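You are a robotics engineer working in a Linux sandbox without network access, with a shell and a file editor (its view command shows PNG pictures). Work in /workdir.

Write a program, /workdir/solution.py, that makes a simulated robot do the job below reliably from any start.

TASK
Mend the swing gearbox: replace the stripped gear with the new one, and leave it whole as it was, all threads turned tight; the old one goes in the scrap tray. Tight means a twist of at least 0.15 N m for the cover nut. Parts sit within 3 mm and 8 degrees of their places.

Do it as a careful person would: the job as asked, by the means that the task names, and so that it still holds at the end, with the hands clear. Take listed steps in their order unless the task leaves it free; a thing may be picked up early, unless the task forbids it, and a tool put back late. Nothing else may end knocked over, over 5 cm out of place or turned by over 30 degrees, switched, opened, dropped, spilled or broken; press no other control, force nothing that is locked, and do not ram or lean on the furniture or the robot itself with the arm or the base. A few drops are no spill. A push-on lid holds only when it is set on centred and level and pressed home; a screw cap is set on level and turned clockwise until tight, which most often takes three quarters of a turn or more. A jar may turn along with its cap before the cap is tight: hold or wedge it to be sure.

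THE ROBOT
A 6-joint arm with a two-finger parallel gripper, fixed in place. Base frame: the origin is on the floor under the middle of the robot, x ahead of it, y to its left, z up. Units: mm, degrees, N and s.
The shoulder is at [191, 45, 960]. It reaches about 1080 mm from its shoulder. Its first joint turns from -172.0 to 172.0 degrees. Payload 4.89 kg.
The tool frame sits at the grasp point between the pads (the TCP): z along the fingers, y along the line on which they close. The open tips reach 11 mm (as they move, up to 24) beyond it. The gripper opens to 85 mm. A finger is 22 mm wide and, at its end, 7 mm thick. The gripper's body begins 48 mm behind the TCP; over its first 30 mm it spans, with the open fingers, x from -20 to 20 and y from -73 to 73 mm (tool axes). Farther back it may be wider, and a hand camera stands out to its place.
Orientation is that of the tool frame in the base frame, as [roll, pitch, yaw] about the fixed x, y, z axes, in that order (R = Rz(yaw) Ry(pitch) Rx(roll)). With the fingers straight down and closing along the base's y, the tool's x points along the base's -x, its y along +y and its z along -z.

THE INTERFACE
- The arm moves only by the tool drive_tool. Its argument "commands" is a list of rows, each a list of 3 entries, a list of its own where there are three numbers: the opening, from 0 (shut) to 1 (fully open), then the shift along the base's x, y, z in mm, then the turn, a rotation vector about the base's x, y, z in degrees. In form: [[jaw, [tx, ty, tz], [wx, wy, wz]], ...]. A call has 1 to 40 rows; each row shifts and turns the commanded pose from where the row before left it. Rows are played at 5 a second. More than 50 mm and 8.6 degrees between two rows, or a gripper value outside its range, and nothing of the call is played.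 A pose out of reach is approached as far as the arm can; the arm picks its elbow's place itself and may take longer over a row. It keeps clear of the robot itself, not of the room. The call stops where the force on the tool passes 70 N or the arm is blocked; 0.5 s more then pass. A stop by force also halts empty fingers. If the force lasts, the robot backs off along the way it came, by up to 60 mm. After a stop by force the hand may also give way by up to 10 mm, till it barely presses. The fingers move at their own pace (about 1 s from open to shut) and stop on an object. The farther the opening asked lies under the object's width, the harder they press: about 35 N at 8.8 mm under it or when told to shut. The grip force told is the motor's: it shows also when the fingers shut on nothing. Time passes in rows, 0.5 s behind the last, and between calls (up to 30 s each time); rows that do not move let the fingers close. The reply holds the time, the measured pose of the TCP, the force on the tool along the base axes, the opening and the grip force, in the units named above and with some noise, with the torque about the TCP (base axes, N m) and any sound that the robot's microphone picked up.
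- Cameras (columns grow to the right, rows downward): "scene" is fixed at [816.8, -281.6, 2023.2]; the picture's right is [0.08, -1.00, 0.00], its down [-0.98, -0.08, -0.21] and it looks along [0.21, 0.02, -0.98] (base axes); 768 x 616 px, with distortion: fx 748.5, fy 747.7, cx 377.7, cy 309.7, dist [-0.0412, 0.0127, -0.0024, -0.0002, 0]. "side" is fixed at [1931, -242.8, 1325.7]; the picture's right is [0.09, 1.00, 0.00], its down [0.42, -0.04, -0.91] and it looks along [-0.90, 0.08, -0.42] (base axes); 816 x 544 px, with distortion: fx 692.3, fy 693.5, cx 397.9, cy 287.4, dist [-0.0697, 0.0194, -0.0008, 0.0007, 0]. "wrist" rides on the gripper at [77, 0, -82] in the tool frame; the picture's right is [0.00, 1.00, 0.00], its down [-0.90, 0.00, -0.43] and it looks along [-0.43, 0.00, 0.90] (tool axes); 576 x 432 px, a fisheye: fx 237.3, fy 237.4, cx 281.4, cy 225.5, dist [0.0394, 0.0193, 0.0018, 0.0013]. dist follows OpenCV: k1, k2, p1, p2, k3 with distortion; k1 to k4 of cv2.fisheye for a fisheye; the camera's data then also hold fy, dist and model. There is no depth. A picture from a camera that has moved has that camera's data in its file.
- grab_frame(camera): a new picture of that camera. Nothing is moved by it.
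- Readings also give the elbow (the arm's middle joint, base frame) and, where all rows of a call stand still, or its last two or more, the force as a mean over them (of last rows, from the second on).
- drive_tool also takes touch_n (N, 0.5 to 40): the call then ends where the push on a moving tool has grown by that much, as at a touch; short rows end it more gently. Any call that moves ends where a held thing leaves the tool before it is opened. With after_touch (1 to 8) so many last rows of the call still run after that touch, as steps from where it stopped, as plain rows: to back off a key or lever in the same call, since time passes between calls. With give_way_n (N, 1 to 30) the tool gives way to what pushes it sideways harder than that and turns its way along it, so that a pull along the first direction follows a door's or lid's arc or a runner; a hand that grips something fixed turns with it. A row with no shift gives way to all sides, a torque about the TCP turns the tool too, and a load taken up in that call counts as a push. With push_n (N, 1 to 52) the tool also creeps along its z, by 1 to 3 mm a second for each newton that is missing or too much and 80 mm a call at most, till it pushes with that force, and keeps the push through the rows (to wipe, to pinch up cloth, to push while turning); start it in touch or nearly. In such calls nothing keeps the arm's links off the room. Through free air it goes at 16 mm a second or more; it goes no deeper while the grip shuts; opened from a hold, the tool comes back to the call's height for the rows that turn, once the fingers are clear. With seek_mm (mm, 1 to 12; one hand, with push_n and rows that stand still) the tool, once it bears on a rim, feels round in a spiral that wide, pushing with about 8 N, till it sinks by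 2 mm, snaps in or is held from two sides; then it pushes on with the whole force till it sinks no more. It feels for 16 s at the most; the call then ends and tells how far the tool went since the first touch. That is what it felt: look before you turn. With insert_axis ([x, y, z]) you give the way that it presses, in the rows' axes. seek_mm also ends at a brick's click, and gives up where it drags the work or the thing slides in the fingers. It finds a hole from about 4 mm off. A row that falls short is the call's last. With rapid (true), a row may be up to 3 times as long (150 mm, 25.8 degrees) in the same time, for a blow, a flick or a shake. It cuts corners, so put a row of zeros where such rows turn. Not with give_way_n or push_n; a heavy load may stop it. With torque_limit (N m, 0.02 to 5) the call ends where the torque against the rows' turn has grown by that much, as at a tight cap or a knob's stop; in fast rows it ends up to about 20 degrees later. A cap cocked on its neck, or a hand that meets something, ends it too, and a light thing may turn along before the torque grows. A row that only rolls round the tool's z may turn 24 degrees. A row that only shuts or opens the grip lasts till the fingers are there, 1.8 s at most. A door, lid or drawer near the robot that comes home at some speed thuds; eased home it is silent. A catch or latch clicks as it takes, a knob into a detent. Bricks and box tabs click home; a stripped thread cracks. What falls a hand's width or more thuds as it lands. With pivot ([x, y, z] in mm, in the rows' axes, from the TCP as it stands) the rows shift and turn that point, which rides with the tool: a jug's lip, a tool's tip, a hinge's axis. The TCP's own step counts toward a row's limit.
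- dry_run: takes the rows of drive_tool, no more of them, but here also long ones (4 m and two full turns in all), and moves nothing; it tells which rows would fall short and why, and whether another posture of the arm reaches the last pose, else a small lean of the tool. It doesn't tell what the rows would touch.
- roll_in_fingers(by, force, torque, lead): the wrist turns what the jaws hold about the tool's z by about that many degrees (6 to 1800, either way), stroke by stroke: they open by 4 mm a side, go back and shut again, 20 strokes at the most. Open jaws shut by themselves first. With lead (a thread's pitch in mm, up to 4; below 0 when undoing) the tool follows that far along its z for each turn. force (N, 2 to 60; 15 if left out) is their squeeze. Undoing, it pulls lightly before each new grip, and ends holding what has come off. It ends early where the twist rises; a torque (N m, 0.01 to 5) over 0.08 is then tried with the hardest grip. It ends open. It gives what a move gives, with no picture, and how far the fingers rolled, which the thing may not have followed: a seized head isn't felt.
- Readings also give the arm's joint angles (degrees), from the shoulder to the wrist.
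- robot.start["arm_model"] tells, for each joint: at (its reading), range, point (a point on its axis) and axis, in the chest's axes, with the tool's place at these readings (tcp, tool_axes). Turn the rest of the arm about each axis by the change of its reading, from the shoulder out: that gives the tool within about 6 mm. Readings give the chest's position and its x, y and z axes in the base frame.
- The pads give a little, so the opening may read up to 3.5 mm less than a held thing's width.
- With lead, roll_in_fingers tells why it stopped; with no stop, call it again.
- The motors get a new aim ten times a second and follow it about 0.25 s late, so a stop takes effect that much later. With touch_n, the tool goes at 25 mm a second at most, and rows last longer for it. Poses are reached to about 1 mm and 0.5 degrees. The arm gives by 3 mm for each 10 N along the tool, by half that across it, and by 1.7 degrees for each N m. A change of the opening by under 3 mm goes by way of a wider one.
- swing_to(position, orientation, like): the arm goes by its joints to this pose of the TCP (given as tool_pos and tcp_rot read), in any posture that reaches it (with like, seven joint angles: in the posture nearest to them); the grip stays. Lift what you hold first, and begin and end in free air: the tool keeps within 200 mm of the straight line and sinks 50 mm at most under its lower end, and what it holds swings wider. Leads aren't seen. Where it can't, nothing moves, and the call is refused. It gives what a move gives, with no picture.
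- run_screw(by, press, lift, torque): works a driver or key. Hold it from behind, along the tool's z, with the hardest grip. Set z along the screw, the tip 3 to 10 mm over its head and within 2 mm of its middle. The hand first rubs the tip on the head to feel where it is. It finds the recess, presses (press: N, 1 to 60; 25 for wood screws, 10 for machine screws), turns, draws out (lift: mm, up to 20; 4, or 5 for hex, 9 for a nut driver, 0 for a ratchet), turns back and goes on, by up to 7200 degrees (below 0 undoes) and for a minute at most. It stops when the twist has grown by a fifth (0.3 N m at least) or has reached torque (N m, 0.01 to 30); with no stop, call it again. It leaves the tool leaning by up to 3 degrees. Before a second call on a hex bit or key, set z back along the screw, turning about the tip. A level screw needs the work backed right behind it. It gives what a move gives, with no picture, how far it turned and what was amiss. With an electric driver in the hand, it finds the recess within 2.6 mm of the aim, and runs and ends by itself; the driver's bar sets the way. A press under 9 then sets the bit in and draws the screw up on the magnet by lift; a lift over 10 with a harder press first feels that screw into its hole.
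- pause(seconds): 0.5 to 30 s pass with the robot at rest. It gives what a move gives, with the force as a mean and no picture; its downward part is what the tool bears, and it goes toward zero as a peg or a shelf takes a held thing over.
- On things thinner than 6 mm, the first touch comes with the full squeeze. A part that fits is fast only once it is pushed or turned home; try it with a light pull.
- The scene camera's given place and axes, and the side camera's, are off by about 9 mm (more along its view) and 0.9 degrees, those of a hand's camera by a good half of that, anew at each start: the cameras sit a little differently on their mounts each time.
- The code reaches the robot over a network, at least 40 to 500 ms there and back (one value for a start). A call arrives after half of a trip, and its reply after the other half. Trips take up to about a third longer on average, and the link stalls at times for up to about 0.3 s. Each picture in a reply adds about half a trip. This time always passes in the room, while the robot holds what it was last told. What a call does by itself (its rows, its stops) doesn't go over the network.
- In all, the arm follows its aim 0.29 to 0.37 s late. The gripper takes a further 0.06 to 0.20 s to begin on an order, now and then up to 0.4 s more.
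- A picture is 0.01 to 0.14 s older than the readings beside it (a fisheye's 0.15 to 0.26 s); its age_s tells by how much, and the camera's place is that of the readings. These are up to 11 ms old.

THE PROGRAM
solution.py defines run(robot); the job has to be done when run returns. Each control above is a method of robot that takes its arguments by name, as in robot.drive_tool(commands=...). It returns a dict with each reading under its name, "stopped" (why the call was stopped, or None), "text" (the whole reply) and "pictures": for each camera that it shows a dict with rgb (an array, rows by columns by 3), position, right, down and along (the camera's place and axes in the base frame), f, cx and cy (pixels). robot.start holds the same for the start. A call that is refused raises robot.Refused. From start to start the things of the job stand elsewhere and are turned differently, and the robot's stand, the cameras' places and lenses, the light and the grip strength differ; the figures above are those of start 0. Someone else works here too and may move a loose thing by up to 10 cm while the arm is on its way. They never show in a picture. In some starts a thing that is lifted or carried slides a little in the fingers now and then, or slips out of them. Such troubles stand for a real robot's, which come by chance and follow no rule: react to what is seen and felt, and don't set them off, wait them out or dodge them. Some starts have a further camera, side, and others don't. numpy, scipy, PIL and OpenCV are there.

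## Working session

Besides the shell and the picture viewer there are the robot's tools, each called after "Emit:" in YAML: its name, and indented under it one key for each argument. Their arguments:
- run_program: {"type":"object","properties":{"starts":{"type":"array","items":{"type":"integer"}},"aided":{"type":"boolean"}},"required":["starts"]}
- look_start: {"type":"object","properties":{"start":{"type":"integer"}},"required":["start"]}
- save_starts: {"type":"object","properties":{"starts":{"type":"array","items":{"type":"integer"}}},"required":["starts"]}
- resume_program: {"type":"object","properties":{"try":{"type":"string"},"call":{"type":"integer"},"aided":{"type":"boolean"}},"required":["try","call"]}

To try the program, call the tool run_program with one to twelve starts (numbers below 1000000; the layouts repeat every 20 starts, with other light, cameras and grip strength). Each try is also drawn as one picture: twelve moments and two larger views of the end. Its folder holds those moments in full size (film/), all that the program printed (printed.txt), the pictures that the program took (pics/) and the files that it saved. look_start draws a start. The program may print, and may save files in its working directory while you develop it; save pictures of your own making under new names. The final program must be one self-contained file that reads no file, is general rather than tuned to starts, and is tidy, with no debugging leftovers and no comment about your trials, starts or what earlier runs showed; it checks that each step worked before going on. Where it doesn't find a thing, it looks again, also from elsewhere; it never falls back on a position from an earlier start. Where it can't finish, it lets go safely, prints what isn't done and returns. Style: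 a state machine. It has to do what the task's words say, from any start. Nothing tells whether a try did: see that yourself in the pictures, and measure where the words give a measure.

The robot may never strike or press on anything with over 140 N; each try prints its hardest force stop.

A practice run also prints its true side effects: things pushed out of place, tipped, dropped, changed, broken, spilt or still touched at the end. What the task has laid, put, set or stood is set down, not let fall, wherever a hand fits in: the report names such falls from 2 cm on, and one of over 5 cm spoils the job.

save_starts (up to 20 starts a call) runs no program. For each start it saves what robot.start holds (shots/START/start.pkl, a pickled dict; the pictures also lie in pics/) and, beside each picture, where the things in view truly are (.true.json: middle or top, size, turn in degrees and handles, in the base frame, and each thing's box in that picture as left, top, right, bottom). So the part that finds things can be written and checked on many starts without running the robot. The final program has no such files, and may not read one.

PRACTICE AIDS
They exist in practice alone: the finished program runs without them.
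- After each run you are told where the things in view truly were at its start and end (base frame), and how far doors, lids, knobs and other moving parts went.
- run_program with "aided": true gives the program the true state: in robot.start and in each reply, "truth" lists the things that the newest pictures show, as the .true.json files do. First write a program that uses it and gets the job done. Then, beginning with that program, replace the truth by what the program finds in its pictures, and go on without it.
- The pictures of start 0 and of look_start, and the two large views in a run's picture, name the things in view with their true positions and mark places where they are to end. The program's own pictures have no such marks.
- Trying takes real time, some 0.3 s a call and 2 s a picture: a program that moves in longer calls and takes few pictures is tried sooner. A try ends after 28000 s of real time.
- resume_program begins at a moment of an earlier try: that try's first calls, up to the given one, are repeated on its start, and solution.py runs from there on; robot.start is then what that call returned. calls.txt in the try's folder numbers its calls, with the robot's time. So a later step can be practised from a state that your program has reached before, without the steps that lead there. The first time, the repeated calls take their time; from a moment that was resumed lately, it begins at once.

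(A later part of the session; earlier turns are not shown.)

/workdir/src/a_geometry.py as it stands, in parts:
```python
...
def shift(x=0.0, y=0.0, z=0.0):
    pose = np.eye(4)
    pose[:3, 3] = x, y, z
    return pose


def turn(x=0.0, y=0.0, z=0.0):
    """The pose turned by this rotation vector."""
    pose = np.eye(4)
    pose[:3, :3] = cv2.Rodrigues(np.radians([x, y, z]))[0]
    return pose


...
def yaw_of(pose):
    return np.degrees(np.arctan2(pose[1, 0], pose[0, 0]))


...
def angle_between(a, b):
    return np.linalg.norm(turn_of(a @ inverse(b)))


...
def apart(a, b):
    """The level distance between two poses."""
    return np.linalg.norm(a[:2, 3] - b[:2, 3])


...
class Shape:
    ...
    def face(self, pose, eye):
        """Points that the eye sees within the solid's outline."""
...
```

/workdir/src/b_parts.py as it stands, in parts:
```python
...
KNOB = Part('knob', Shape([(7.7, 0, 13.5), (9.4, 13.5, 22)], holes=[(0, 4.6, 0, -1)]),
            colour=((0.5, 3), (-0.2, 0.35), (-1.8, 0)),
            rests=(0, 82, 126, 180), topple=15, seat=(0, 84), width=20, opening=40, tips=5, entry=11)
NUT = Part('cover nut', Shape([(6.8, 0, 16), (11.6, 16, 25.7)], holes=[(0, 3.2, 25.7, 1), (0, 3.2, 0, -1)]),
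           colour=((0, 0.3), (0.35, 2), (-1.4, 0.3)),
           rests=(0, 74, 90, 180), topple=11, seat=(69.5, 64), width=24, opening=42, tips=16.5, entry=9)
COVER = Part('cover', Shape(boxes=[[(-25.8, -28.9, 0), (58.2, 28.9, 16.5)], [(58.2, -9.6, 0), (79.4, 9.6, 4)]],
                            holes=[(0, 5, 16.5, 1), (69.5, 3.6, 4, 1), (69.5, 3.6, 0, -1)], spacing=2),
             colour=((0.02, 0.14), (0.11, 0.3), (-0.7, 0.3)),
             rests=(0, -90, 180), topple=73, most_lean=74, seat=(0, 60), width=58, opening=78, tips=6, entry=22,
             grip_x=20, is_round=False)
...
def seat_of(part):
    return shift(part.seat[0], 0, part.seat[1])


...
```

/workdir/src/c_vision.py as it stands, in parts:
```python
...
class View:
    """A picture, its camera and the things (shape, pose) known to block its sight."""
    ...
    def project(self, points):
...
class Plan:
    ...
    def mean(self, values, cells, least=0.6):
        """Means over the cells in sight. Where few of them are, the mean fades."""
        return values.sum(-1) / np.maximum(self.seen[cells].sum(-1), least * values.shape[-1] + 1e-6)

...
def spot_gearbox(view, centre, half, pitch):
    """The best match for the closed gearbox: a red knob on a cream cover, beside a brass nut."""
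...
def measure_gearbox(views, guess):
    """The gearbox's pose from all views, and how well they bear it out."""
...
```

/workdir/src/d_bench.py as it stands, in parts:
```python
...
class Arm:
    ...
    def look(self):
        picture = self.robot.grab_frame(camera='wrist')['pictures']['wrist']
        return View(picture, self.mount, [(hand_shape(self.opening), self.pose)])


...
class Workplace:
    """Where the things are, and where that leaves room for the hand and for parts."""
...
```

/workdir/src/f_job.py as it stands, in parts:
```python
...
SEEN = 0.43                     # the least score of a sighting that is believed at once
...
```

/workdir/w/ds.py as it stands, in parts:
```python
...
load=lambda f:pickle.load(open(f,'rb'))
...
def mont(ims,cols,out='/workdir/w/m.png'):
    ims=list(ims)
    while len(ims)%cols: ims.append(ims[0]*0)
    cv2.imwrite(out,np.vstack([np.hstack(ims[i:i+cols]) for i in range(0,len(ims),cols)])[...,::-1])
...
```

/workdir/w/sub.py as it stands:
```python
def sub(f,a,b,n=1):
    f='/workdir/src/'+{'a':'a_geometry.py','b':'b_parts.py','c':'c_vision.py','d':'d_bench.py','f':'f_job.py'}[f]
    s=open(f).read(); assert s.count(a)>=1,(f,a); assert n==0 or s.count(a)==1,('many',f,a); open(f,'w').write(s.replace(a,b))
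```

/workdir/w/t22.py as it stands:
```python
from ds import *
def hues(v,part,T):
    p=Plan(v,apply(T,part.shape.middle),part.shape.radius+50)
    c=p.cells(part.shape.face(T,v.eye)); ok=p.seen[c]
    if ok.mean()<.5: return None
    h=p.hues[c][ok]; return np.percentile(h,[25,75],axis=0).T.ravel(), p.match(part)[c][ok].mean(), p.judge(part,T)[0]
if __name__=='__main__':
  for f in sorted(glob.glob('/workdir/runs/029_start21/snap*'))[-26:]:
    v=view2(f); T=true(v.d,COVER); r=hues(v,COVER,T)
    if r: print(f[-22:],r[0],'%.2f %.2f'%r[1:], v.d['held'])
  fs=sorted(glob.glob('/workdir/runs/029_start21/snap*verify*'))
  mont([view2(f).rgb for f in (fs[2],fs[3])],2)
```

Emit:
run_program:
  starts: [110,111,112,113,114,115,116,117,118,119,123,129]

```text
start 110: the program ran to its end; ended at 719 s after 231 calls; force stops 0; side effects: none; picture: runs/044_start110/film.png
truly, at the start (base frame, mm): new gear middle [784.0, -296.0, 774.0], turned -168.0 degrees; clutch spindle middle [773.0, -125.0, 829.0], turned 45.0 degrees; gearbox cover middle [792.0, -106.0, 828.0], turned 45.0 degrees; cover nut middle [822.0, -76.0, 837.0], turned 45.0 degrees; swing knob middle [773.0, -125.0, 855.0], turned 45.0 degrees; scrap top [884.0, -165.0, 764.0], turned 140.0 degrees; woven basket middle [585.0, 158.0, 809.0], turned -135.0 degrees; wire brush middle [774.0, 46.0, 780.0], turned -138.0 degrees; insulating tape middle [566.0, -28.0, 769.0], turned -135.0 degrees; paint brush middle [757.0, 120.0, 768.0], turned -127.0 degrees; cream fan top cover middle [368.0, 181.0, 817.0], turned -65.0 degrees
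truly, at the end (base frame, mm): new gear middle [793.0, -105.0, 818.0], turned -167.0 degrees; clutch spindle middle [773.0, -125.0, 829.0], turned 44.0 degrees; gearbox cover middle [792.0, -106.0, 828.0], turned 45.0 degrees; cover nut middle [822.0, -76.0, 837.0], turned 24.0 degrees; swing knob middle [773.0, -125.0, 855.0], turned 45.0 degrees; stripped gear middle [883.0, -164.0, 778.0], turned 45.0 degrees; scrap top [884.0, -165.0, 764.0], turned 140.0 degrees; scrap tray middle [884.0, -165.0, 771.0], turned 140.0 degrees; wire brush middle [774.0, 46.0, 780.0], turned -138.0 degrees; insulating tape middle [566.0, -28.0, 769.0], turned -135.0 degrees; paint brush middle [757.0, 120.0, 768.0], turned -127.0 degrees; woven basket middle [585.0, 158.0, 809.0], turned -135.0 degrees
truly, parts that move: tare key slides from 0 (shut) to 2 (open) mm: -0 at the start, -0 to -0 on the way, -0 at the end
The knob is on the bench.
The cover nut is on the bench.
The cover is on the bench.
The clutch spindle is on the bench.
The stripped gear is in the scrap tray.
The new gear is at its seat.
The clutch spindle is at its seat.
The cover is at its seat.
The cover nut is at its seat.
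The knob is at its seat.
The gearbox is mended.

start 111: the program ran to its end; ended at 789 s after 263 calls; force stops 0; side effects: none; picture: runs/044_start111/film.png
truly, at the start (base frame, mm): new gear middle [589.0, 510.0, 774.0], turned 92.0 degrees; gearbox cover middle [635.0, 386.0, 828.0], turned 90.0 degrees; cover nut middle [635.0, 428.0, 837.0], turned 90.0 degrees; swing knob middle [635.0, 358.0, 855.0], turned 90.0 degrees; scrap top [711.0, 490.0, 764.0], turned -56.0 degrees; insulating tape middle [420.0, 280.0, 769.0], turned -90.0 degrees; wire brush middle [515.0, 480.0, 780.0], turned -93.0 degrees; woven basket middle [302.0, 425.0, 809.0], turned -90.0 degrees; paint brush middle [450.0, 520.0, 768.0], turned -82.0 degrees; cream fan top cover middle [132.0, 288.0, 817.0], turned -20.0 degrees
truly, at the end (base frame, mm): new gear middle [635.0, 386.0, 818.0], turned 92.0 degrees; gearbox cover middle [635.0, 385.0, 828.0], turned 90.0 degrees; cover nut middle [635.0, 428.0, 837.0], turned 67.0 degrees; swing knob middle [635.0, 358.0, 855.0], turned 90.0 degrees; stripped gear middle [711.0, 491.0, 778.0], turned 75.0 degrees; scrap top [711.0, 490.0, 764.0], turned -56.0 degrees; wire brush middle [515.0, 480.0, 780.0], turned -93.0 degrees; scrap tray middle [711.0, 490.0, 771.0], turned -56.0 degrees; insulating tape middle [420.0, 280.0, 769.0], turned -90.0 degrees; paint brush middle [450.0, 520.0, 768.0], turned -82.0 degrees; woven basket middle [302.0, 425.0, 809.0], turned -90.0 degrees
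truly, parts that move: tare key slides from 0 (shut) to 2 (open) mm: -0 at the start, -0 to -0 on the way, -0 at the end; top drawer slides from 0 (shut) to 340 (open) mm: 12 at the start, 12 to 12 on the way, 12 at the end
The knob is on the bench.
The cover nut is on the bench.
The cover is on the bench.
The clutch spindle is on the bench.
The stripped gear is in the scrap tray.
The new gear is not seen where it was.
The new gear is at its seat.
The clutch spindle is at its seat.
The cover is at its seat.
The cover nut is at its seat.
The knob is at its seat.
The gearbox is mended.

start 112: the program ran to its end; ended at 715 s after 237 calls; force stops 0; side effects: none; picture: runs/044_start112/film.png
truly, at the start (base frame, mm): new gear middle [710.0, 384.0, 774.0], turned 34.0 degrees; gearbox cover middle [585.0, 385.0, 828.0], turned 90.0 degrees; cover nut middle [585.0, 428.0, 837.0], turned 90.0 degrees; swing knob middle [585.0, 358.0, 855.0], turned 90.0 degrees; scrap top [610.0, 537.0, 764.0], turned 93.0 degrees; woven basket middle [252.0, 425.0, 809.0], turned -90.0 degrees; insulating tape middle [370.0, 280.0, 769.0], turned -90.0 degrees; wire brush middle [465.0, 480.0, 780.0], turned -93.0 degrees; paint brush middle [400.0, 520.0, 768.0], turned -82.0 degrees; cream fan top cover middle [82.0, 288.0, 817.0], turned -20.0 degrees; cream fan stator middle [82.0, 288.0, 837.0], turned -20.0 degrees; cream fan bottom cover middle [82.0, 288.0, 778.0], turned -20.0 degrees; steel mesh middle [230.0, 600.0, 762.0], turned -90.0 degrees; steel bush middle [26.0, 490.0, 770.0], turned -90.0 degrees; winding wire spool middle [86.0, 609.0, 787.0], turned -90.0 degrees; fan canopy middle [315.0, 717.0, 785.0], turned -90.0 degrees
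truly, at the end (base frame, mm): new gear middle [585.0, 386.0, 818.0], turned 34.0 degrees; gearbox cover middle [585.0, 385.0, 828.0], turned 90.0 degrees; cover nut middle [585.0, 428.0, 837.0], turned 60.0 degrees; swing knob middle [585.0, 359.0, 855.0], turned 90.0 degrees; stripped gear middle [610.0, 537.0, 778.0], turned 90.0 degrees; scrap top [610.0, 537.0, 764.0], turned 93.0 degrees; wire brush middle [465.0, 480.0, 780.0], turned -93.0 degrees; scrap tray middle [610.0, 537.0, 771.0], turned 93.0 degrees; insulating tape middle [370.0, 280.0, 769.0], turned -90.0 degrees; paint brush middle [400.0, 520.0, 768.0], turned -82.0 degrees; woven basket middle [252.0, 425.0, 809.0], turned -90.0 degrees
truly, parts that move: tare key slides from 0 (shut) to 2 (open) mm: -0 at the start, -0 to -0 on the way, -0 at the end
The knob is on the bench.
The cover nut is on the bench.
The cover is on the bench.
The clutch spindle is on the bench.
The stripped gear is in the scrap tray.
The new gear is at its seat.
The clutch spindle is at its seat.
The cover is at its seat.
The cover nut is at its seat.
The knob is at its seat.
The gearbox is mended.

start 113: the program ran to its end; ended at 101 s after 50 calls; force stops 0; side effects: none; picture: runs/044_start113/film.png
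truly, at the start (base frame, mm): new gear middle [958.0, -203.0, 774.0], turned 47.0 degrees; clutch spindle middle [879.0, -160.0, 829.0], turned 45.0 degrees; gearbox cover middle [898.0, -141.0, 828.0], turned 45.0 degrees; cover nut middle [928.0, -111.0, 837.0], turned 45.0 degrees; swing knob middle [879.0, -160.0, 855.0], turned 45.0 degrees; scrap top [1023.0, -52.0, 764.0], turned 48.0 degrees; cream fan top cover middle [474.0, 146.0, 817.0], turned -65.0 degrees; cream fan stator middle [474.0, 146.0, 837.0], turned -65.0 degrees; cream fan bottom cover middle [474.0, 146.0, 778.0], turned -65.0 degrees; steel bush middle [577.0, 328.0, 770.0], turned -135.0 degrees; woven basket middle [691.0, 122.0, 809.0], turned -135.0 degrees; winding wire spool middle [704.0, 370.0, 787.0], turned -135.0 degrees
truly, at the end (base frame, mm): new gear middle [958.0, -203.0, 774.0], turned 47.0 degrees; clutch spindle middle [879.0, -160.0, 829.0], turned 45.0 degrees; gearbox cover middle [898.0, -141.0, 828.0], turned 45.0 degrees; cover nut middle [928.0, -111.0, 837.0], turned 45.0 degrees; swing knob middle [879.0, -160.0, 855.0], turned 45.0 degrees; scrap top [1023.0, -52.0, 764.0], turned 48.0 degrees; wire brush middle [880.0, 11.0, 780.0], turned -138.0 degrees; scrap tray middle [1023.0, -52.0, 771.0], turned 48.0 degrees; insulating tape middle [672.0, -64.0, 769.0], turned -135.0 degrees; paint brush middle [863.0, 85.0, 768.0], turned -127.0 degrees
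Stopping: the gearbox was not found.
Not done: the knob on the bench.
Not done: the cover nut on the bench.
Not done: the cover on the bench.
Not done: the clutch spindle on the bench.
Not done: the stripped gear in the scrap tray.
Not done: the new gear at its seat.
Not done: the clutch spindle at its seat.
Not done: the cover at its seat.
Not done: the cover nut at its seat.
Not done: the knob at its seat.

start 114: the program ran to its end; ended at 781 s after 241 calls; force stops 0; side effects: none; picture: runs/044_start114/film.png
truly, at the start (base frame, mm): new gear middle [795.0, -117.0, 774.0], turned -170.0 degrees; gearbox cover middle [722.0, -35.0, 828.0], turned 45.0 degrees; cover nut middle [752.0, -5.0, 837.0], turned 45.0 degrees; swing knob middle [703.0, -54.0, 855.0], turned 45.0 degrees; scrap top [846.0, 55.0, 764.0], turned 48.0 degrees; insulating tape middle [495.0, 43.0, 769.0], turned -135.0 degrees; wire brush middle [704.0, 117.0, 780.0], turned -138.0 degrees
truly, at the end (base frame, mm): new gear middle [722.0, -34.0, 818.0], turned -170.0 degrees; gearbox cover middle [722.0, -35.0, 828.0], turned 45.0 degrees; cover nut middle [752.0, -5.0, 837.0], turned 30.0 degrees; swing knob middle [702.0, -54.0, 855.0], turned 45.0 degrees; stripped gear middle [847.0, 55.0, 778.0], turned 46.0 degrees; scrap top [846.0, 55.0, 764.0], turned 48.0 degrees; wire brush middle [704.0, 117.0, 780.0], turned -138.0 degrees; scrap tray middle [846.0, 55.0, 771.0], turned 48.0 degrees; insulating tape middle [495.0, 43.0, 769.0], turned -135.0 degrees; paint brush middle [686.0, 191.0, 768.0], turned -127.0 degrees; woven basket middle [514.0, 228.0, 809.0], turned -135.0 degrees
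truly, parts that move: tare key slides from 0 (shut) to 2 (open) mm: -0 at the start, -0 to -0 on the way, -0 at the end
The knob is on the bench.
The cover nut is on the bench.
The cover is on the bench.
The clutch spindle is on the bench.
The stripped gear is in the scrap tray.
The new gear is at its seat.
The clutch spindle is at its seat.
The cover is at its seat.
The cover nut is at its seat.
The knob is at its seat.
The gearbox is mended.

start 115: the program ran to its end; ended at 769 s after 268 calls; force stops 0; side effects: none; picture: runs/044_start115/film.png
truly, at the start (base frame, mm): new gear middle [894.0, -224.0, 774.0], turned 123.0 degrees; gearbox cover middle [863.0, -106.0, 828.0], turned 45.0 degrees; cover nut middle [893.0, -76.0, 837.0], turned 45.0 degrees; swing knob middle [844.0, -125.0, 855.0], turned 45.0 degrees; scrap top [988.0, -16.0, 764.0], turned 48.0 degrees; cream fan top cover middle [438.0, 181.0, 817.0], turned -65.0 degrees; cream fan stator middle [438.0, 181.0, 837.0], turned -65.0 degrees; woven basket middle [655.0, 158.0, 809.0], turned -135.0 degrees; cream fan bottom cover middle [438.0, 181.0, 778.0], turned -65.0 degrees; steel bush middle [541.0, 364.0, 770.0], turned -135.0 degrees; winding wire spool middle [668.0, 406.0, 787.0], turned -135.0 degrees
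truly, at the end (base frame, mm): new gear middle [863.0, -105.0, 818.0], turned 76.0 degrees; gearbox cover middle [863.0, -106.0, 828.0], turned 45.0 degrees; cover nut middle [893.0, -76.0, 837.0], turned 23.0 degrees; swing knob middle [844.0, -125.0, 855.0], turned 45.0 degrees; stripped gear middle [988.0, -16.0, 778.0], turned 45.0 degrees; scrap top [988.0, -16.0, 764.0], turned 48.0 degrees; wire brush middle [845.0, 46.0, 780.0], turned -138.0 degrees; scrap tray middle [988.0, -16.0, 771.0], turned 48.0 degrees; insulating tape middle [636.0, -28.0, 769.0], turned -135.0 degrees; paint brush middle [827.0, 120.0, 768.0], turned -127.0 degrees; woven basket middle [655.0, 158.0, 809.0], turned -135.0 degrees
truly, parts that move: tare key slides from 0 (shut) to 2 (open) mm: -0 at the start, -0 to -0 on the way, -0 at the end; top drawer slides from 0 (shut) to 340 (open) mm: 12 at the start, 12 to 12 on the way, 12 at the end
The knob is on the bench.
The cover nut is on the bench.
The cover is on the bench.
The clutch spindle is on the bench.
The stripped gear is in the scrap tray.
The new gear is at its seat.
The clutch spindle is at its seat.
The cover is at its seat.
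The cover nut is at its seat.
The knob is at its seat.
The gearbox is mended.

start 116: the program ran to its end; ended at 774 s after 244 calls; force stops 0; side effects: none; picture: runs/044_start116/film.png
truly, at the start (base frame, mm): new gear middle [802.0, -308.0, 774.0], turned -145.0 degrees; gearbox cover middle [757.0, -212.0, 828.0], turned 45.0 degrees; cover nut middle [787.0, -182.0, 837.0], turned 45.0 degrees; swing knob middle [738.0, -231.0, 855.0], turned 45.0 degrees; scrap top [846.0, -111.0, 764.0], turned 43.0 degrees
truly, at the end (base frame, mm): new gear middle [758.0, -211.0, 818.0], turned -146.0 degrees; gearbox cover middle [757.0, -212.0, 828.0], turned 45.0 degrees; cover nut middle [787.0, -182.0, 837.0], turned 2.0 degrees; swing knob middle [738.0, -231.0, 855.0], turned 45.0 degrees; stripped gear middle [847.0, -112.0, 778.0], turned 45.0 degrees; scrap top [846.0, -111.0, 764.0], turned 43.0 degrees; wire brush middle [739.0, -60.0, 780.0], turned -138.0 degrees; scrap tray middle [846.0, -111.0, 771.0], turned 43.0 degrees; insulating tape middle [530.0, -134.0, 769.0], turned -135.0 degrees; paint brush middle [721.0, 14.0, 768.0], turned -127.0 degrees; woven basket middle [549.0, 52.0, 809.0], turned -135.0 degrees
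truly, parts that move: tare key slides from 0 (shut) to 2 (open) mm: -0 at the start, -0 to -0 on the way, -0 at the end
The knob is on the bench.
The cover nut is on the bench.
The cover is on the bench.
The clutch spindle is on the bench.
The stripped gear is in the scrap tray.
The new gear is at its seat.
The clutch spindle is at its seat.
The cover is at its seat.
The cover nut is at its seat.
The knob is at its seat.
The gearbox is mended.

start 117: the program ran to its end; ended at 806 s after 249 calls; force stops 0; side effects: none; picture: runs/044_start117/film.png
truly, at the start (base frame, mm): new gear middle [784.0, -213.0, 774.0], turned -108.0 degrees; gearbox cover middle [722.0, -106.0, 828.0], turned 45.0 degrees; cover nut middle [752.0, -76.0, 837.0], turned 45.0 degrees; swing knob middle [703.0, -125.0, 855.0], turned 45.0 degrees; scrap top [837.0, -112.0, 764.0], turned -116.0 degrees
truly, at the end (base frame, mm): new gear middle [722.0, -105.0, 818.0], turned -112.0 degrees; gearbox cover middle [722.0, -105.0, 828.0], turned 45.0 degrees; cover nut middle [752.0, -76.0, 837.0], turned -11.0 degrees; swing knob middle [703.0, -125.0, 855.0], turned 45.0 degrees; stripped gear middle [837.0, -112.0, 778.0], turned 45.0 degrees; scrap top [837.0, -112.0, 764.0], turned -116.0 degrees; wire brush middle [704.0, 46.0, 780.0], turned -138.0 degrees; scrap tray middle [837.0, -112.0, 771.0], turned -116.0 degrees; insulating tape middle [495.0, -28.0, 769.0], turned -135.0 degrees; paint brush middle [686.0, 120.0, 768.0], turned -127.0 degrees; woven basket middle [514.0, 158.0, 809.0], turned -135.0 degrees; gearbox leaflet middle [1030.0, 137.0, 892.0], turned 48.0 degrees
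truly, parts that move: tare key slides from 0 (shut) to 2 (open) mm: -0 at the start, -0 to -0 on the way, -0 at the end; turn counter turns from 0 (shut) to 360 (open) degrees: 0 at the start, 0 to 0 on the way, 0 at the end
The knob is on the bench.
The cover nut is on the bench.
The cover is on the bench.
The clutch spindle is on the bench.
The stripped gear is in the scrap tray.
The new gear is at its seat.
The clutch spindle is at its seat.
The cover is not seen where it was.
The cover is at its seat.
The cover nut is at its seat.
The knob is at its seat.
The gearbox is mended.

start 118: the program ran to its end; ended at 769 s after 265 calls; force stops 0; side effects: none; picture: runs/044_start118/film.png
truly, at the start (base frame, mm): new gear middle [877.0, -223.0, 774.0], turned -131.0 degrees; gearbox cover middle [828.0, -141.0, 828.0], turned 45.0 degrees; cover nut middle [858.0, -111.0, 837.0], turned 45.0 degrees; swing knob middle [809.0, -160.0, 855.0], turned 45.0 degrees; scrap top [952.0, -51.0, 764.0], turned 48.0 degrees; woven basket middle [620.0, 122.0, 809.0], turned -135.0 degrees; cream fan top cover middle [403.0, 146.0, 817.0], turned -65.0 degrees; cream fan stator middle [403.0, 146.0, 837.0], turned -65.0 degrees; cream fan bottom cover middle [403.0, 146.0, 778.0], turned -65.0 degrees; insulating tape middle [601.0, -64.0, 769.0], turned -135.0 degrees; steel bush middle [506.0, 328.0, 770.0], turned -135.0 degrees; steel mesh middle [728.0, 262.0, 762.0], turned -135.0 degrees; winding wire spool middle [633.0, 370.0, 787.0], turned -135.0 degrees; paint brush middle [792.0, 85.0, 768.0], turned -127.0 degrees; wire brush middle [810.0, 11.0, 780.0], turned -138.0 degrees; bunch of burnt copper wire middle [808.0, 407.0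, 879.0], turned -135.0 degrees
truly, at the end (base frame, mm): new gear middle [828.0, -141.0, 818.0], turned -129.0 degrees; gearbox cover middle [828.0, -141.0, 828.0], turned 45.0 degrees; cover nut middle [858.0, -111.0, 837.0], turned -17.0 degrees; swing knob middle [808.0, -160.0, 855.0], turned 45.0 degrees; stripped gear middle [954.0, -50.0, 778.0], turned 36.0 degrees; scrap top [953.0, -51.0, 764.0], turned 48.0 degrees; wire brush middle [810.0, 11.0, 780.0], turned -138.0 degrees; scrap tray middle [953.0, -51.0, 771.0], turned 48.0 degrees; insulating tape middle [601.0, -64.0, 769.0], turned -135.0 degrees; paint brush middle [792.0, 85.0, 768.0], turned -127.0 degrees; woven basket middle [620.0, 122.0, 809.0], turned -135.0 degrees
truly, parts that move: tare key slides from 0 (shut) to 2 (open) mm: -0 at the start, -0 to -0 on the way, -0 at the end; top drawer slides from 0 (shut) to 340 (open) mm: 12 at the start, 12 to 12 on the way, 12 at the end
The knob is on the bench.
The cover nut is on the bench.
The cover is on the bench.
The clutch spindle is on the bench.
The stripped gear is in the scrap tray.
The new gear is at its seat.
The clutch spindle is at its seat.
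The cover is not seen where it was.
The cover is at its seat.
The cover nut is at its seat.
The knob is at its seat.
The gearbox is mended.

start 119: the program ran to its end; ended at 761 s after 237 calls; force stops 0; side effects: none; picture: runs/044_start119/film.png
truly, at the start (base frame, mm): new gear middle [809.0, -106.0, 774.0], turned 32.0 degrees; gearbox cover middle [722.0, -35.0, 828.0], turned 45.0 degrees; cover nut middle [752.0, -5.0, 837.0], turned 45.0 degrees; swing knob middle [703.0, -54.0, 855.0], turned 45.0 degrees; scrap top [806.0, 45.0, 764.0], turned -48.0 degrees; insulating tape middle [495.0, 43.0, 769.0], turned -135.0 degrees; woven basket middle [514.0, 228.0, 809.0], turned -135.0 degrees; wire brush middle [704.0, 117.0, 780.0], turned -138.0 degrees; paint brush middle [686.0, 191.0, 768.0], turned -127.0 degrees; cream fan top cover middle [297.0, 252.0, 817.0], turned -65.0 degrees; scrap tray middle [806.0, 45.0, 771.0], turned -48.0 degrees
truly, at the end (base frame, mm): new gear middle [722.0, -34.0, 818.0], turned 31.0 degrees; gearbox cover middle [721.0, -35.0, 828.0], turned 45.0 degrees; cover nut middle [752.0, -5.0, 837.0], turned 30.0 degrees; swing knob middle [703.0, -54.0, 855.0], turned 46.0 degrees; stripped gear middle [806.0, 45.0, 778.0], turned 45.0 degrees; scrap top [806.0, 45.0, 764.0], turned -48.0 degrees; wire brush middle [704.0, 117.0, 780.0], turned -138.0 degrees; scrap tray middle [806.0, 45.0, 771.0], turned -48.0 degrees; insulating tape middle [495.0, 43.0, 769.0], turned -135.0 degrees; paint brush middle [686.0, 191.0, 768.0], turned -127.0 degrees; woven basket middle [514.0, 228.0, 809.0], turned -135.0 degrees
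truly, parts that move: tare key slides from 0 (shut) to 2 (open) mm: -0 at the start, -0 to -0 on the way, -0 at the end
The knob is on the bench.
The cover nut is on the bench.
The cover is on the bench.
The clutch spindle is on the bench.
The stripped gear is in the scrap tray.
The new gear is at its seat.
The clutch spindle is at its seat.
The cover is at its seat.
The cover nut is at its seat.
The knob is at its seat.
The gearbox is mended.

start 123: the program ran to its end; ended at 737 s after 250 calls; force stops 0; side effects: none; picture: runs/044_start123/film.png
truly, at the start (base frame, mm): new gear middle [346.0, -638.0, 774.0], turned 161.0 degrees; gearbox cover middle [386.0, -535.0, 828.0], turned 0.0 degrees; cover nut middle [428.0, -535.0, 837.0], turned 0.0 degrees; swing knob middle [359.0, -535.0, 855.0], turned 0.0 degrees; scrap top [537.0, -560.0, 764.0], turned 3.0 degrees; insulating tape middle [280.0, -320.0, 769.0], turned 180.0 degrees; woven basket middle [425.0, -202.0, 809.0], turned 180.0 degrees; wire brush middle [480.0, -415.0, 780.0], turned 177.0 degrees; paint brush middle [520.0, -350.0, 768.0], turned -172.0 degrees; cream fan top cover middle [288.0, -32.0, 817.0], turned -110.0 degrees
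truly, at the end (base frame, mm): new gear middle [387.0, -535.0, 818.0], turned 158.0 degrees; gearbox cover middle [385.0, -535.0, 828.0], turned 0.0 degrees; cover nut middle [428.0, -535.0, 837.0], turned -48.0 degrees; swing knob middle [358.0, -535.0, 855.0], turned 0.0 degrees; stripped gear middle [538.0, -560.0, 778.0], turned 0.0 degrees; scrap top [537.0, -560.0, 764.0], turned 3.0 degrees; wire brush middle [480.0, -415.0, 780.0], turned 177.0 degrees; scrap tray middle [537.0, -560.0, 771.0], turned 3.0 degrees; insulating tape middle [280.0, -320.0, 769.0], turned 180.0 degrees; paint brush middle [520.0, -350.0, 768.0], turned -172.0 degrees; woven basket middle [425.0, -202.0, 809.0], turned 180.0 degrees
truly, parts that move: tare key slides from 0 (shut) to 2 (open) mm: -0 at the start, -0 to -0 on the way, -0 at the end
The knob is on the bench.
The cover nut is on the bench.
The cover is on the bench.
The clutch spindle is on the bench.
The stripped gear is in the scrap tray.
The new gear is at its seat.
The clutch spindle is at its seat.
The cover is at its seat.
The cover nut is at its seat.
The knob is at its seat.
The gearbox is mended.

start 129: the program ran to its end; ended at 821 s after 262 calls; force stops 0; side effects: none; picture: runs/044_start129/film.png
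truly, at the start (base frame, mm): new gear middle [809.0, -317.0, 774.0], turned -150.0 degrees; clutch spindle middle [738.0, -231.0, 829.0], turned 45.0 degrees; gearbox cover middle [757.0, -212.0, 828.0], turned 45.0 degrees; cover nut middle [787.0, -182.0, 837.0], turned 45.0 degrees; swing knob middle [738.0, -231.0, 855.0], turned 45.0 degrees; scrap top [849.0, -114.0, 764.0], turned -146.0 degrees; woven basket middle [549.0, 52.0, 809.0], turned -135.0 degrees; wire brush middle [739.0, -60.0, 780.0], turned -138.0 degrees; paint brush middle [721.0, 14.0, 768.0], turned -127.0 degrees; insulating tape middle [530.0, -134.0, 769.0], turned -135.0 degrees; steel mesh middle [658.0, 191.0, 762.0], turned -135.0 degrees; cream fan top cover middle [332.0, 75.0, 817.0], turned -65.0 degrees; scrap tray middle [849.0, -114.0, 771.0], turned -146.0 degrees; cream fan stator middle [332.0, 75.0, 837.0], turned -65.0 degrees; fan canopy middle [800.0, 214.0, 785.0], turned -135.0 degrees; cream fan bottom cover middle [332.0, 75.0, 778.0], turned -65.0 degrees
truly, at the end (base frame, mm): new gear middle [758.0, -211.0, 818.0], turned -151.0 degrees; clutch spindle middle [738.0, -231.0, 829.0], turned 45.0 degrees; gearbox cover middle [757.0, -212.0, 828.0], turned 45.0 degrees; cover nut middle [787.0, -182.0, 837.0], turned 11.0 degrees; swing knob middle [738.0, -231.0, 855.0], turned 23.0 degrees; stripped gear middle [849.0, -113.0, 778.0], turned 45.0 degrees; scrap top [849.0, -114.0, 764.0], turned -146.0 degrees; wire brush middle [739.0, -60.0, 780.0], turned -138.0 degrees; scrap tray middle [849.0, -114.0, 771.0], turned -146.0 degrees; insulating tape middle [530.0, -134.0, 769.0], turned -135.0 degrees; paint brush middle [721.0, 14.0, 768.0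], turned -127.0 degrees; woven basket middle [549.0, 52.0, 809.0], turned -135.0 degrees
truly, parts that move: tare key slides from 0 (shut) to 2 (open) mm: -0 at the start, -0 to -0 on the way, -0 at the end
The knob is on the bench.
The cover nut slipped.
The cover nut is on the bench.
The cover is on the bench.
The clutch spindle is on the bench.
The stripped gear is in the scrap tray.
The new gear is at its seat.
The clutch spindle is at its seat.
The cover is at its seat.
The cover nut is at its seat.
The knob is at its seat.
The gearbox is mended.
```

```bash
cd /workdir; cp solution.py w/solution_run044.txt; mkdir -p w/keep113; cp runs/044_start113/pics/* w/keep113/; ls runs/044_start113/pics | tr '\n' ' '; cat runs/044_start113/pics/$(ls runs/044_start113/pics | grep wrist.json | sed -n 2p) | tr -d ' \n'; cd w; python - <<'E'
from ds import *
fs=sorted(glob.glob('keep113/*.png'))
fs=[f for f in fs if 'scene' in f][:1]+[f for f in fs if 'wrist' in f][1:6]
print(fs)
mont([cv2.resize(cv2.imread(f)[...,::-1],(512,384),interpolation=cv2.INTER_AREA) for f in fs],3)
E
```

```text
000_scene.json 000_scene.png 000_side.json 000_side.png 000_wrist.json 000_wrist.png 004_wrist.json 004_wrist.png 008_wrist.json 008_wrist.png 011_scene.json 011_scene.png 012_wrist.json 012_wrist.png 016_wrist.json 016_wrist.png 020_wrist.json 020_wrist.png 024_wrist.json 024_wrist.png 026_scene.json 026_scene.png 027_wrist.json 027_wrist.png 031_wrist.json 031_wrist.png 034_wrist.json 034_wrist.png 038_wrist.json 038_wrist.png 042_wrist.json 042_wrist.png 045_wrist.json 045_wrist.png 048_scene.json 048_scene.png 049_wrist.json 049_wrist.png 053_wrist.json 053_wrist.png 056_wrist.json 056_wrist.png 061_wrist.json 061_wrist.png {"position":[821.1,-191.8,1191.0],"right":[-0.7009,0.7132,-0.0038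],"down":[0.642,0.6332,0.4323],"along":[0.3107,0.3005,-0.9017],"f":237.3,"cx":281.4,"cy":225.5,"fy":237.4,"dist":[0.0394,0.0193,0.0018,0.0013],"model":"fisheye","age_s":0.214}['keep113/000_scene.png', 'keep113/004_wrist.png', 'keep113/008_wrist.png', 'keep113/012_wrist.png', 'keep113/016_wrist.png', 'keep113/020_wrist.png']
```

View /workdir/w/m.png

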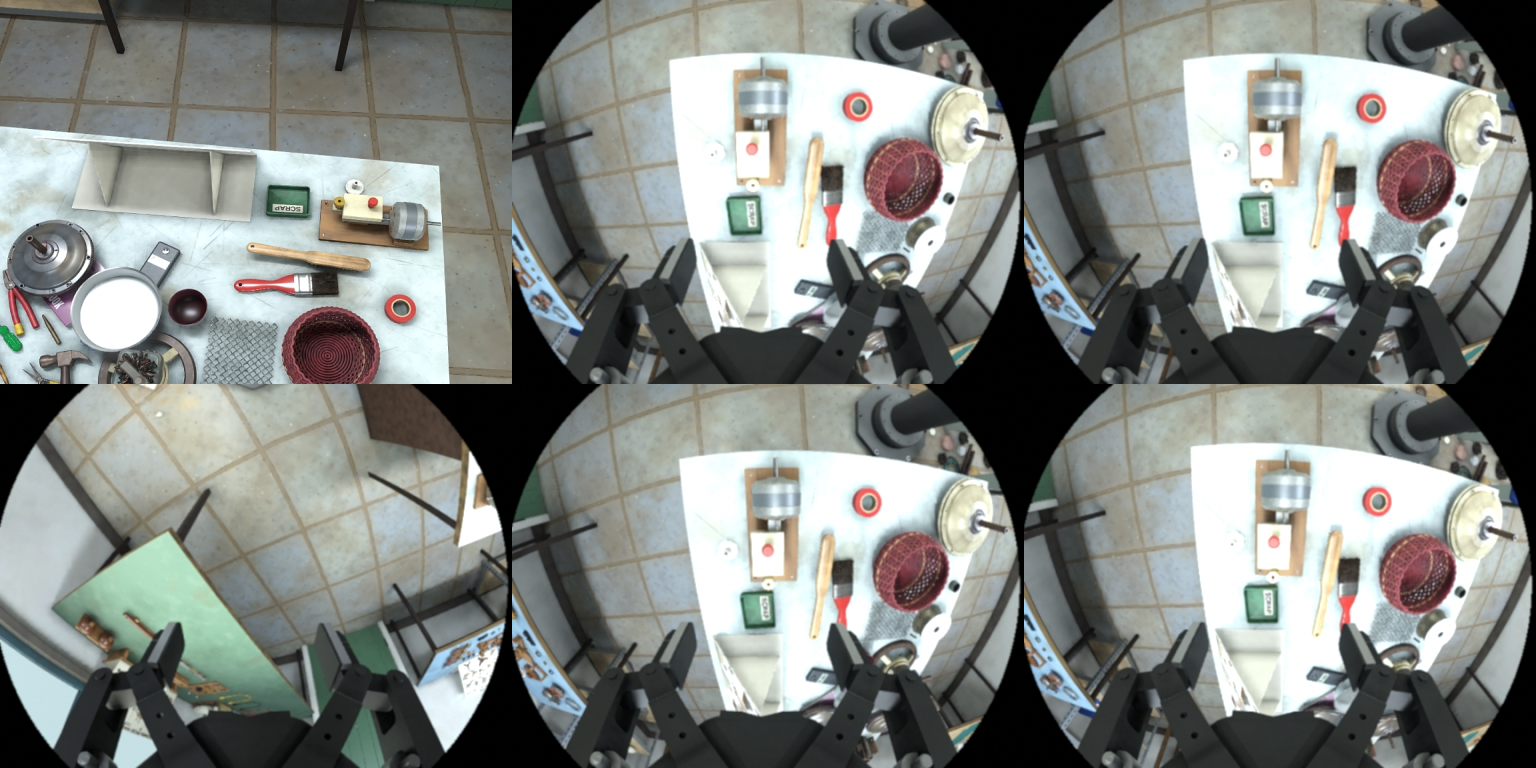

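```bash
cd /workdir/w; cat >> ds.py <<'E'

import json
def pic(f):
    d=json.load(open(f[:-4]+'.json')); d['rgb']=cv2.imread(f)[...,::-1]; return d
E
python - <<'E'
from t22 import *
Gt=shift(879,-160,760)@turn(z=45)
for n in ('004','008','016','020'):
    v=View(pic(f'keep113/{n}_wrist.png')); s,g=spot_gearbox(v,Gt[:3,3],200,1.5)
    sc,P=measure_gearbox([v],Gt)
    print(n,'spot %.2f'%s,g is not None and g[:3,3],'measure %.2f'%sc)
    for part in KNOB,COVER,NUT:
        r=hues(v,part,P@seat_of(part)); c=v.project(part.shape.face(P@seat_of(part),v.eye)).round().astype(int)
        if n=='004': print('  ',part.name,r[0],'%.2f %.2f'%r[1:],np.median(v.rgb[c[:,1],c[:,0]],axis=0))
print(spot_gearbox(View(pic('keep113/000_scene.png')),np.array([350,0,760.]),1000,2)[0])
E
```

```text
004 spot 0.40 [ 880.5 -156.5  760. ] measure 0.63
   knob [ 0.35  0.43  0.01  0.03 -0.31 -0.22] 0.60 0.92 [250. 170. 168.]
   cover [ 0.02  0.02 -0.    0.02 -0.03  0.01] 0.83 0.70 [255. 255. 254.]
   cover nut [ 0.02  0.04  0.01  0.08 -0.07  0.  ] 0.02 0.21 [255. 255. 249.]
008 spot 0.39 [ 882.5 -158.5  760. ] measure 0.65
016 spot 0.38 [ 880.5 -160.   760. ] measure 0.53
020 spot 0.36 [ 882.  -160.5  760. ] measure 0.51
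0.64741776326634
```

```bash
cd /workdir/w; python - <<'E'
from sub import sub
sub('b','''    rests: tuple = (0,) ''','''    glare: float = 0            # how well a blown-out white counts as its colour
    rests: tuple = (0,) ''')
sub('b',"colour=((0, 0.3), (0.35, 2), (-1.4, 0.3)),","colour=((0, 0.3), (0.35, 2), (-1.4, 0.3)), glare=0.3,")
sub('c',"""            self.matches[part] = np.exp(-0.5 * (beyond ** 2).sum(2)) * self.seen
""","""            self.matches[part] = np.maximum(np.exp(-0.5 * (beyond ** 2).sum(2)), part.glare * hidden[..., :2].all(2)) * self.seen
""")
sub('f',"""                score, guess = spot_gearbox(arm.look(), guess[:3, 3], 200, 1.5)
                if score > SEEN:
                    self.work = Workplace(arm, guess)
""","""                score, pose = spot_gearbox(arm.look(), guess[:3, 3], 200, 1.5)
                if score > SEEN or (score > 0.15 and apart(pose, guess) < 40 and angle_between(pose, guess) < 20):
                    self.work = Workplace(arm, pose)
""")
sub('f',"        if score < 0.6:\n","        if score < 0.65 - 0.01 * self.tries:\n")
sub('c','''            low, high = np.array(part.colour, np.float32).T
            hidden = np.float32(0.2) * (self.rgb > 248)     # how much brighter a blown-out channel may truly be
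            beyond = np.maximum(low - self.hues - hidden, self.hues - high - hidden[..., [1, 2, 2]] * np.float32([1, 1, 0]))
            beyond = beyond.clip(0) / np.float32([0.04, 0.04, 0.2])
            self.matches[part] = np.maximum(np.exp(-0.5 * (beyond ** 2).sum(2)), part.glare * hidden[..., :2].all(2)) * self.seen
''','''            low, high = np.array(part.colour, np.float32).T
            hidden = (self.rgb - 238).clip(0, 10) / 50      # how much brighter a blown-out channel may truly be
            beyond = np.maximum(low - self.hues - hidden, self.hues - high - hidden[..., [1, 2, 2]] * np.float32([1, 1, 0]))
            beyond = beyond.clip(0) / np.float32([0.04, 0.04, 0.2])
            glare = np.float32(part.glare) * (self.rgb[..., :2] > 248).all(2)
            self.matches[part] = np.maximum(np.exp(-0.5 * (beyond ** 2).sum(2)), glare) * self.seen
''')
E
python - <<'E'
from t22 import *
Gt=shift(879,-160,760)@turn(z=45)
for n in ('004','008','016','020'):
    v=View(pic(f'keep113/{n}_wrist.png')); s,g=spot_gearbox(v,Gt[:3,3],200,1.5)
    print(n,'spot %.2f'%s,g[:3,3],round(yaw_of(g)),'measure %.2f'%measure_gearbox([v],Gt)[0])
def stats(rgb):
    h,w=rgb.shape[:2]; y,x=np.mgrid[:h,:w]; m=np.hypot(x-281,y-225)<250
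    return rgb[m].mean(0).round(), np.median(rgb[-30:,250:310].reshape(-1,3),0)
for d in sorted(glob.glob('/workdir/runs/044_*')+glob.glob('/workdir/runs/043_start63')):
    fs=sorted(glob.glob(d+'/pics/*wrist.png')); a,b=(cv2.imread(f)[...,::-1] for f in fs[:2])
    print(d[-8:],*stats(a),*stats(b),'blown %.2f'%(b.min(2)>248).mean())
E
```

```text
004 spot 0.46 [ 880.5 -157.   760. ] 40 measure 0.68
008 spot 0.45 [ 882.  -158.5  760. ] 40 measure 0.69
016 spot 0.42 [ 880.5 -160.   760. ] 48 measure 0.57
020 spot 0.41 [ 882.  -158.5  760. ] 48 measure 0.57
_start63 [188. 181. 174.] [57. 59. 58.] [176. 172. 165.] [51. 52. 51.] blown 0.21
start110 [130. 127. 122.] [49. 50. 50.] [134. 131. 126.] [49. 50. 51.] blown 0.00
start111 [143. 139. 136.] [33. 33. 33.] [151. 149. 146.] [67. 69. 74.] blown 0.04
start112 [115. 109. 106.] [36. 34. 34.] [109. 105. 101.] [20. 20. 20.] blown 0.00
start113 [154. 157. 152.] [51. 55. 56.] [155. 157. 153.] [44. 47. 46.] blown 0.12
start114 [126. 127. 119.] [43. 44. 42.] [148. 148. 140.] [46. 48. 45.] blown 0.08
start115 [144. 134. 125.] [54. 51. 49.] [135. 127. 119.] [48. 45. 42.] blown 0.00
start116 [109. 107. 104.] [36. 37. 38.] [125. 126. 125.] [45. 47. 48.] blown 0.00
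start117 [98. 96. 91.] [27. 28. 28.] [123. 121. 115.] [24. 25. 25.] blown 0.00
start118 [114. 113. 103.] [23. 24. 23.] [130. 131. 120.] [30. 31. 28.] blown 0.01
start119 [134. 133. 129.] [50. 50. 51.] [131. 130. 126.] [28. 29. 30.] blown 0.01
start123 [128. 123. 114.] [60. 59. 58.] [138. 134. 125.] [54. 54. 53.] blown 0.00
start129 [152. 152. 147.] [55. 57. 56.] [144. 145. 139.] [50. 52. 50.] blown 0.00
```

Emit:
save_starts:
  starts: [200,201,202,203,204,205,206,207,208,209,210,211,212,213,214,215,216,217,218,219]

```text
shots/200: start.pkl, pics/000_scene.true.json, pics/000_wrist.true.json, pics/000_side.true.json
shots/201: start.pkl, pics/000_scene.true.json, pics/000_wrist.true.json, pics/000_side.true.json
shots/202: start.pkl, pics/000_scene.true.json, pics/000_wrist.true.json, pics/000_side.true.json
shots/203: start.pkl, pics/000_scene.true.json, pics/000_wrist.true.json, pics/000_side.true.json
shots/204: start.pkl, pics/000_scene.true.json, pics/000_wrist.true.json, pics/000_side.true.json
shots/205: start.pkl, pics/000_scene.true.json, pics/000_wrist.true.json, pics/000_side.true.json
shots/206: start.pkl, pics/000_scene.true.json, pics/000_wrist.true.json, pics/000_side.true.json
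shots/207: start.pkl, pics/000_scene.true.json, pics/000_wrist.true.json, pics/000_side.true.json
shots/208: start.pkl, pics/000_scene.true.json, pics/000_wrist.true.json, pics/000_side.true.json
shots/209: start.pkl, pics/000_scene.true.json, pics/000_wrist.true.json, pics/000_side.true.json
shots/210: start.pkl, pics/000_scene.true.json, pics/000_wrist.true.json, pics/000_side.true.json
shots/211: start.pkl, pics/000_scene.true.json, pics/000_wrist.true.json, pics/000_side.true.json
shots/212: start.pkl, pics/000_scene.true.json, pics/000_wrist.true.json, pics/000_side.true.json
shots/213: start.pkl, pics/000_scene.true.json, pics/000_wrist.true.json, pics/000_side.true.json
shots/214: start.pkl, pics/000_scene.true.json, pics/000_wrist.true.json, pics/000_side.true.json
shots/215: start.pkl, pics/000_scene.true.json, pics/000_wrist.true.json, pics/000_side.true.json
shots/216: start.pkl, pics/000_scene.true.json, pics/000_wrist.true.json, pics/000_side.true.json
shots/217: start.pkl, pics/000_scene.true.json, pics/000_wrist.true.json, pics/000_side.true.json
shots/218: start.pkl, pics/000_scene.true.json, pics/000_wrist.true.json, pics/000_side.true.json
shots/219: start.pkl, pics/000_scene.true.json, pics/000_wrist.true.json, pics/000_side.true.json
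```

Emit:
save_starts:
  starts: [220,221,222,223,224,225,226,227,228,229,230,231,232,233,234,235,236,237,238,239]

```text
shots/220: start.pkl, pics/000_scene.true.json, pics/000_wrist.true.json, pics/000_side.true.json
shots/221: start.pkl, pics/000_scene.true.json, pics/000_wrist.true.json, pics/000_side.true.json
shots/222: start.pkl, pics/000_scene.true.json, pics/000_wrist.true.json, pics/000_side.true.json
shots/223: start.pkl, pics/000_scene.true.json, pics/000_wrist.true.json, pics/000_side.true.json
shots/224: start.pkl, pics/000_scene.true.json, pics/000_wrist.true.json, pics/000_side.true.json
shots/225: start.pkl, pics/000_scene.true.json, pics/000_wrist.true.json, pics/000_side.true.json
shots/226: start.pkl, pics/000_scene.true.json, pics/000_wrist.true.json, pics/000_side.true.json
shots/227: start.pkl, pics/000_scene.true.json, pics/000_wrist.true.json, pics/000_side.true.json
shots/228: start.pkl, pics/000_scene.true.json, pics/000_wrist.true.json, pics/000_side.true.json
shots/229: start.pkl, pics/000_scene.true.json, pics/000_wrist.true.json, pics/000_side.true.json
shots/230: start.pkl, pics/000_scene.true.json, pics/000_wrist.true.json, pics/000_side.true.json
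shots/231: start.pkl, pics/000_scene.true.json, pics/000_wrist.true.json, pics/000_side.true.json
shots/232: start.pkl, pics/000_scene.true.json, pics/000_wrist.true.json, pics/000_side.true.json
shots/233: start.pkl, pics/000_scene.true.json, pics/000_wrist.true.json, pics/000_side.true.json
shots/234: start.pkl, pics/000_scene.true.json, pics/000_wrist.true.json, pics/000_side.true.json
shots/235: start.pkl, pics/000_scene.true.json, pics/000_wrist.true.json, pics/000_side.true.json
shots/236: start.pkl, pics/000_scene.true.json, pics/000_wrist.true.json, pics/000_side.true.json
shots/237: start.pkl, pics/000_scene.true.json, pics/000_wrist.true.json, pics/000_side.true.json
shots/238: start.pkl, pics/000_scene.true.json, pics/000_wrist.true.json, pics/000_side.true.json
shots/239: start.pkl, pics/000_scene.true.json, pics/000_wrist.true.json, pics/000_side.true.json
```

Emit:
save_starts:
  starts: [240,241,242,243,244,245,246,247,248,249,250,251,252,253,254,255,256,257,258,259]

```text
shots/240: start.pkl, pics/000_scene.true.json, pics/000_wrist.true.json, pics/000_side.true.json
shots/241: start.pkl, pics/000_scene.true.json, pics/000_wrist.true.json, pics/000_side.true.json
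shots/242: start.pkl, pics/000_scene.true.json, pics/000_wrist.true.json, pics/000_side.true.json
shots/243: start.pkl, pics/000_scene.true.json, pics/000_wrist.true.json, pics/000_side.true.json
shots/244: start.pkl, pics/000_scene.true.json, pics/000_wrist.true.json, pics/000_side.true.json
shots/245: start.pkl, pics/000_scene.true.json, pics/000_wrist.true.json, pics/000_side.true.json
shots/246: start.pkl, pics/000_scene.true.json, pics/000_wrist.true.json, pics/000_side.true.json
shots/247: start.pkl, pics/000_scene.true.json, pics/000_wrist.true.json, pics/000_side.true.json
shots/248: start.pkl, pics/000_scene.true.json, pics/000_wrist.true.json, pics/000_side.true.json
shots/249: start.pkl, pics/000_scene.true.json, pics/000_wrist.true.json, pics/000_side.true.json
shots/250: start.pkl, pics/000_scene.true.json, pics/000_wrist.true.json, pics/000_side.true.json
shots/251: start.pkl, pics/000_scene.true.json, pics/000_wrist.true.json, pics/000_side.true.json
shots/252: start.pkl, pics/000_scene.true.json, pics/000_wrist.true.json, pics/000_side.true.json
shots/253: start.pkl, pics/000_scene.true.json, pics/000_wrist.true.json, pics/000_side.true.json
shots/254: start.pkl, pics/000_scene.true.json, pics/000_wrist.true.json, pics/000_side.true.json
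shots/255: start.pkl, pics/000_scene.true.json, pics/000_wrist.true.json, pics/000_side.true.json
shots/256: start.pkl, pics/000_scene.true.json, pics/000_wrist.true.json, pics/000_side.true.json
shots/257: start.pkl, pics/000_scene.true.json, pics/000_wrist.true.json, pics/000_side.true.json
shots/258: start.pkl, pics/000_scene.true.json, pics/000_wrist.true.json, pics/000_side.true.json
shots/259: start.pkl, pics/000_scene.true.json, pics/000_wrist.true.json, pics/000_side.true.json
```

Emit:
save_starts:
  starts: [260,261,262,263,264,265,266,267,268,269,270,271,272,273,274,275,276,277,278,279]

```text
shots/260: start.pkl, pics/000_scene.true.json, pics/000_wrist.true.json, pics/000_side.true.json
shots/261: start.pkl, pics/000_scene.true.json, pics/000_wrist.true.json, pics/000_side.true.json
shots/262: start.pkl, pics/000_scene.true.json, pics/000_wrist.true.json, pics/000_side.true.json
shots/263: start.pkl, pics/000_scene.true.json, pics/000_wrist.true.json, pics/000_side.true.json
shots/264: start.pkl, pics/000_scene.true.json, pics/000_wrist.true.json, pics/000_side.true.json
shots/265: start.pkl, pics/000_scene.true.json, pics/000_wrist.true.json, pics/000_side.true.json
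shots/266: start.pkl, pics/000_scene.true.json, pics/000_wrist.true.json, pics/000_side.true.json
shots/267: start.pkl, pics/000_scene.true.json, pics/000_wrist.true.json, pics/000_side.true.json
shots/268: start.pkl, pics/000_scene.true.json, pics/000_wrist.true.json, pics/000_side.true.json
shots/269: start.pkl, pics/000_scene.true.json, pics/000_wrist.true.json, pics/000_side.true.json
shots/270: start.pkl, pics/000_scene.true.json, pics/000_wrist.true.json, pics/000_side.true.json
shots/271: start.pkl, pics/000_scene.true.json, pics/000_wrist.true.json, pics/000_side.true.json
shots/272: start.pkl, pics/000_scene.true.json, pics/000_wrist.true.json, pics/000_side.true.json
shots/273: start.pkl, pics/000_scene.true.json, pics/000_wrist.true.json, pics/000_side.true.json
shots/274: start.pkl, pics/000_scene.true.json, pics/000_wrist.true.json, pics/000_side.true.json
shots/275: start.pkl, pics/000_scene.true.json, pics/000_wrist.true.json, pics/000_side.true.json
shots/276: start.pkl, pics/000_scene.true.json, pics/000_wrist.true.json, pics/000_side.true.json
shots/277: start.pkl, pics/000_scene.true.json, pics/000_wrist.true.json, pics/000_side.true.json
shots/278: start.pkl, pics/000_scene.true.json, pics/000_wrist.true.json, pics/000_side.true.json
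shots/279: start.pkl, pics/000_scene.true.json, pics/000_wrist.true.json, pics/000_side.true.json
```

Emit:
save_starts:
  starts: [280,281,282,283,284,285,286,287,288,289,290,291,292,293,294,295,296,297,298,299]

```text
shots/280: start.pkl, pics/000_scene.true.json, pics/000_wrist.true.json, pics/000_side.true.json
shots/281: start.pkl, pics/000_scene.true.json, pics/000_wrist.true.json, pics/000_side.true.json
shots/282: start.pkl, pics/000_scene.true.json, pics/000_wrist.true.json, pics/000_side.true.json
shots/283: start.pkl, pics/000_scene.true.json, pics/000_wrist.true.json, pics/000_side.true.json
shots/284: start.pkl, pics/000_scene.true.json, pics/000_wrist.true.json, pics/000_side.true.json
shots/285: start.pkl, pics/000_scene.true.json, pics/000_wrist.true.json, pics/000_side.true.json
shots/286: start.pkl, pics/000_scene.true.json, pics/000_wrist.true.json, pics/000_side.true.json
shots/287: start.pkl, pics/000_scene.true.json, pics/000_wrist.true.json, pics/000_side.true.json
shots/288: start.pkl, pics/000_scene.true.json, pics/000_wrist.true.json, pics/000_side.true.json
shots/289: start.pkl, pics/000_scene.true.json, pics/000_wrist.true.json, pics/000_side.true.json
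shots/290: start.pkl, pics/000_scene.true.json, pics/000_wrist.true.json, pics/000_side.true.json
shots/291: start.pkl, pics/000_scene.true.json, pics/000_wrist.true.json, pics/000_side.true.json
shots/292: start.pkl, pics/000_scene.true.json, pics/000_wrist.true.json, pics/000_side.true.json
shots/293: start.pkl, pics/000_scene.true.json, pics/000_wrist.true.json, pics/000_side.true.json
shots/294: start.pkl, pics/000_scene.true.json, pics/000_wrist.true.json, pics/000_side.true.json
shots/295: start.pkl, pics/000_scene.true.json, pics/000_wrist.true.json, pics/000_side.true.json
shots/296: start.pkl, pics/000_scene.true.json, pics/000_wrist.true.json, pics/000_side.true.json
shots/297: start.pkl, pics/000_scene.true.json, pics/000_wrist.true.json, pics/000_side.true.json
shots/298: start.pkl, pics/000_scene.true.json, pics/000_wrist.true.json, pics/000_side.true.json
shots/299: start.pkl, pics/000_scene.true.json, pics/000_wrist.true.json, pics/000_side.true.json
```

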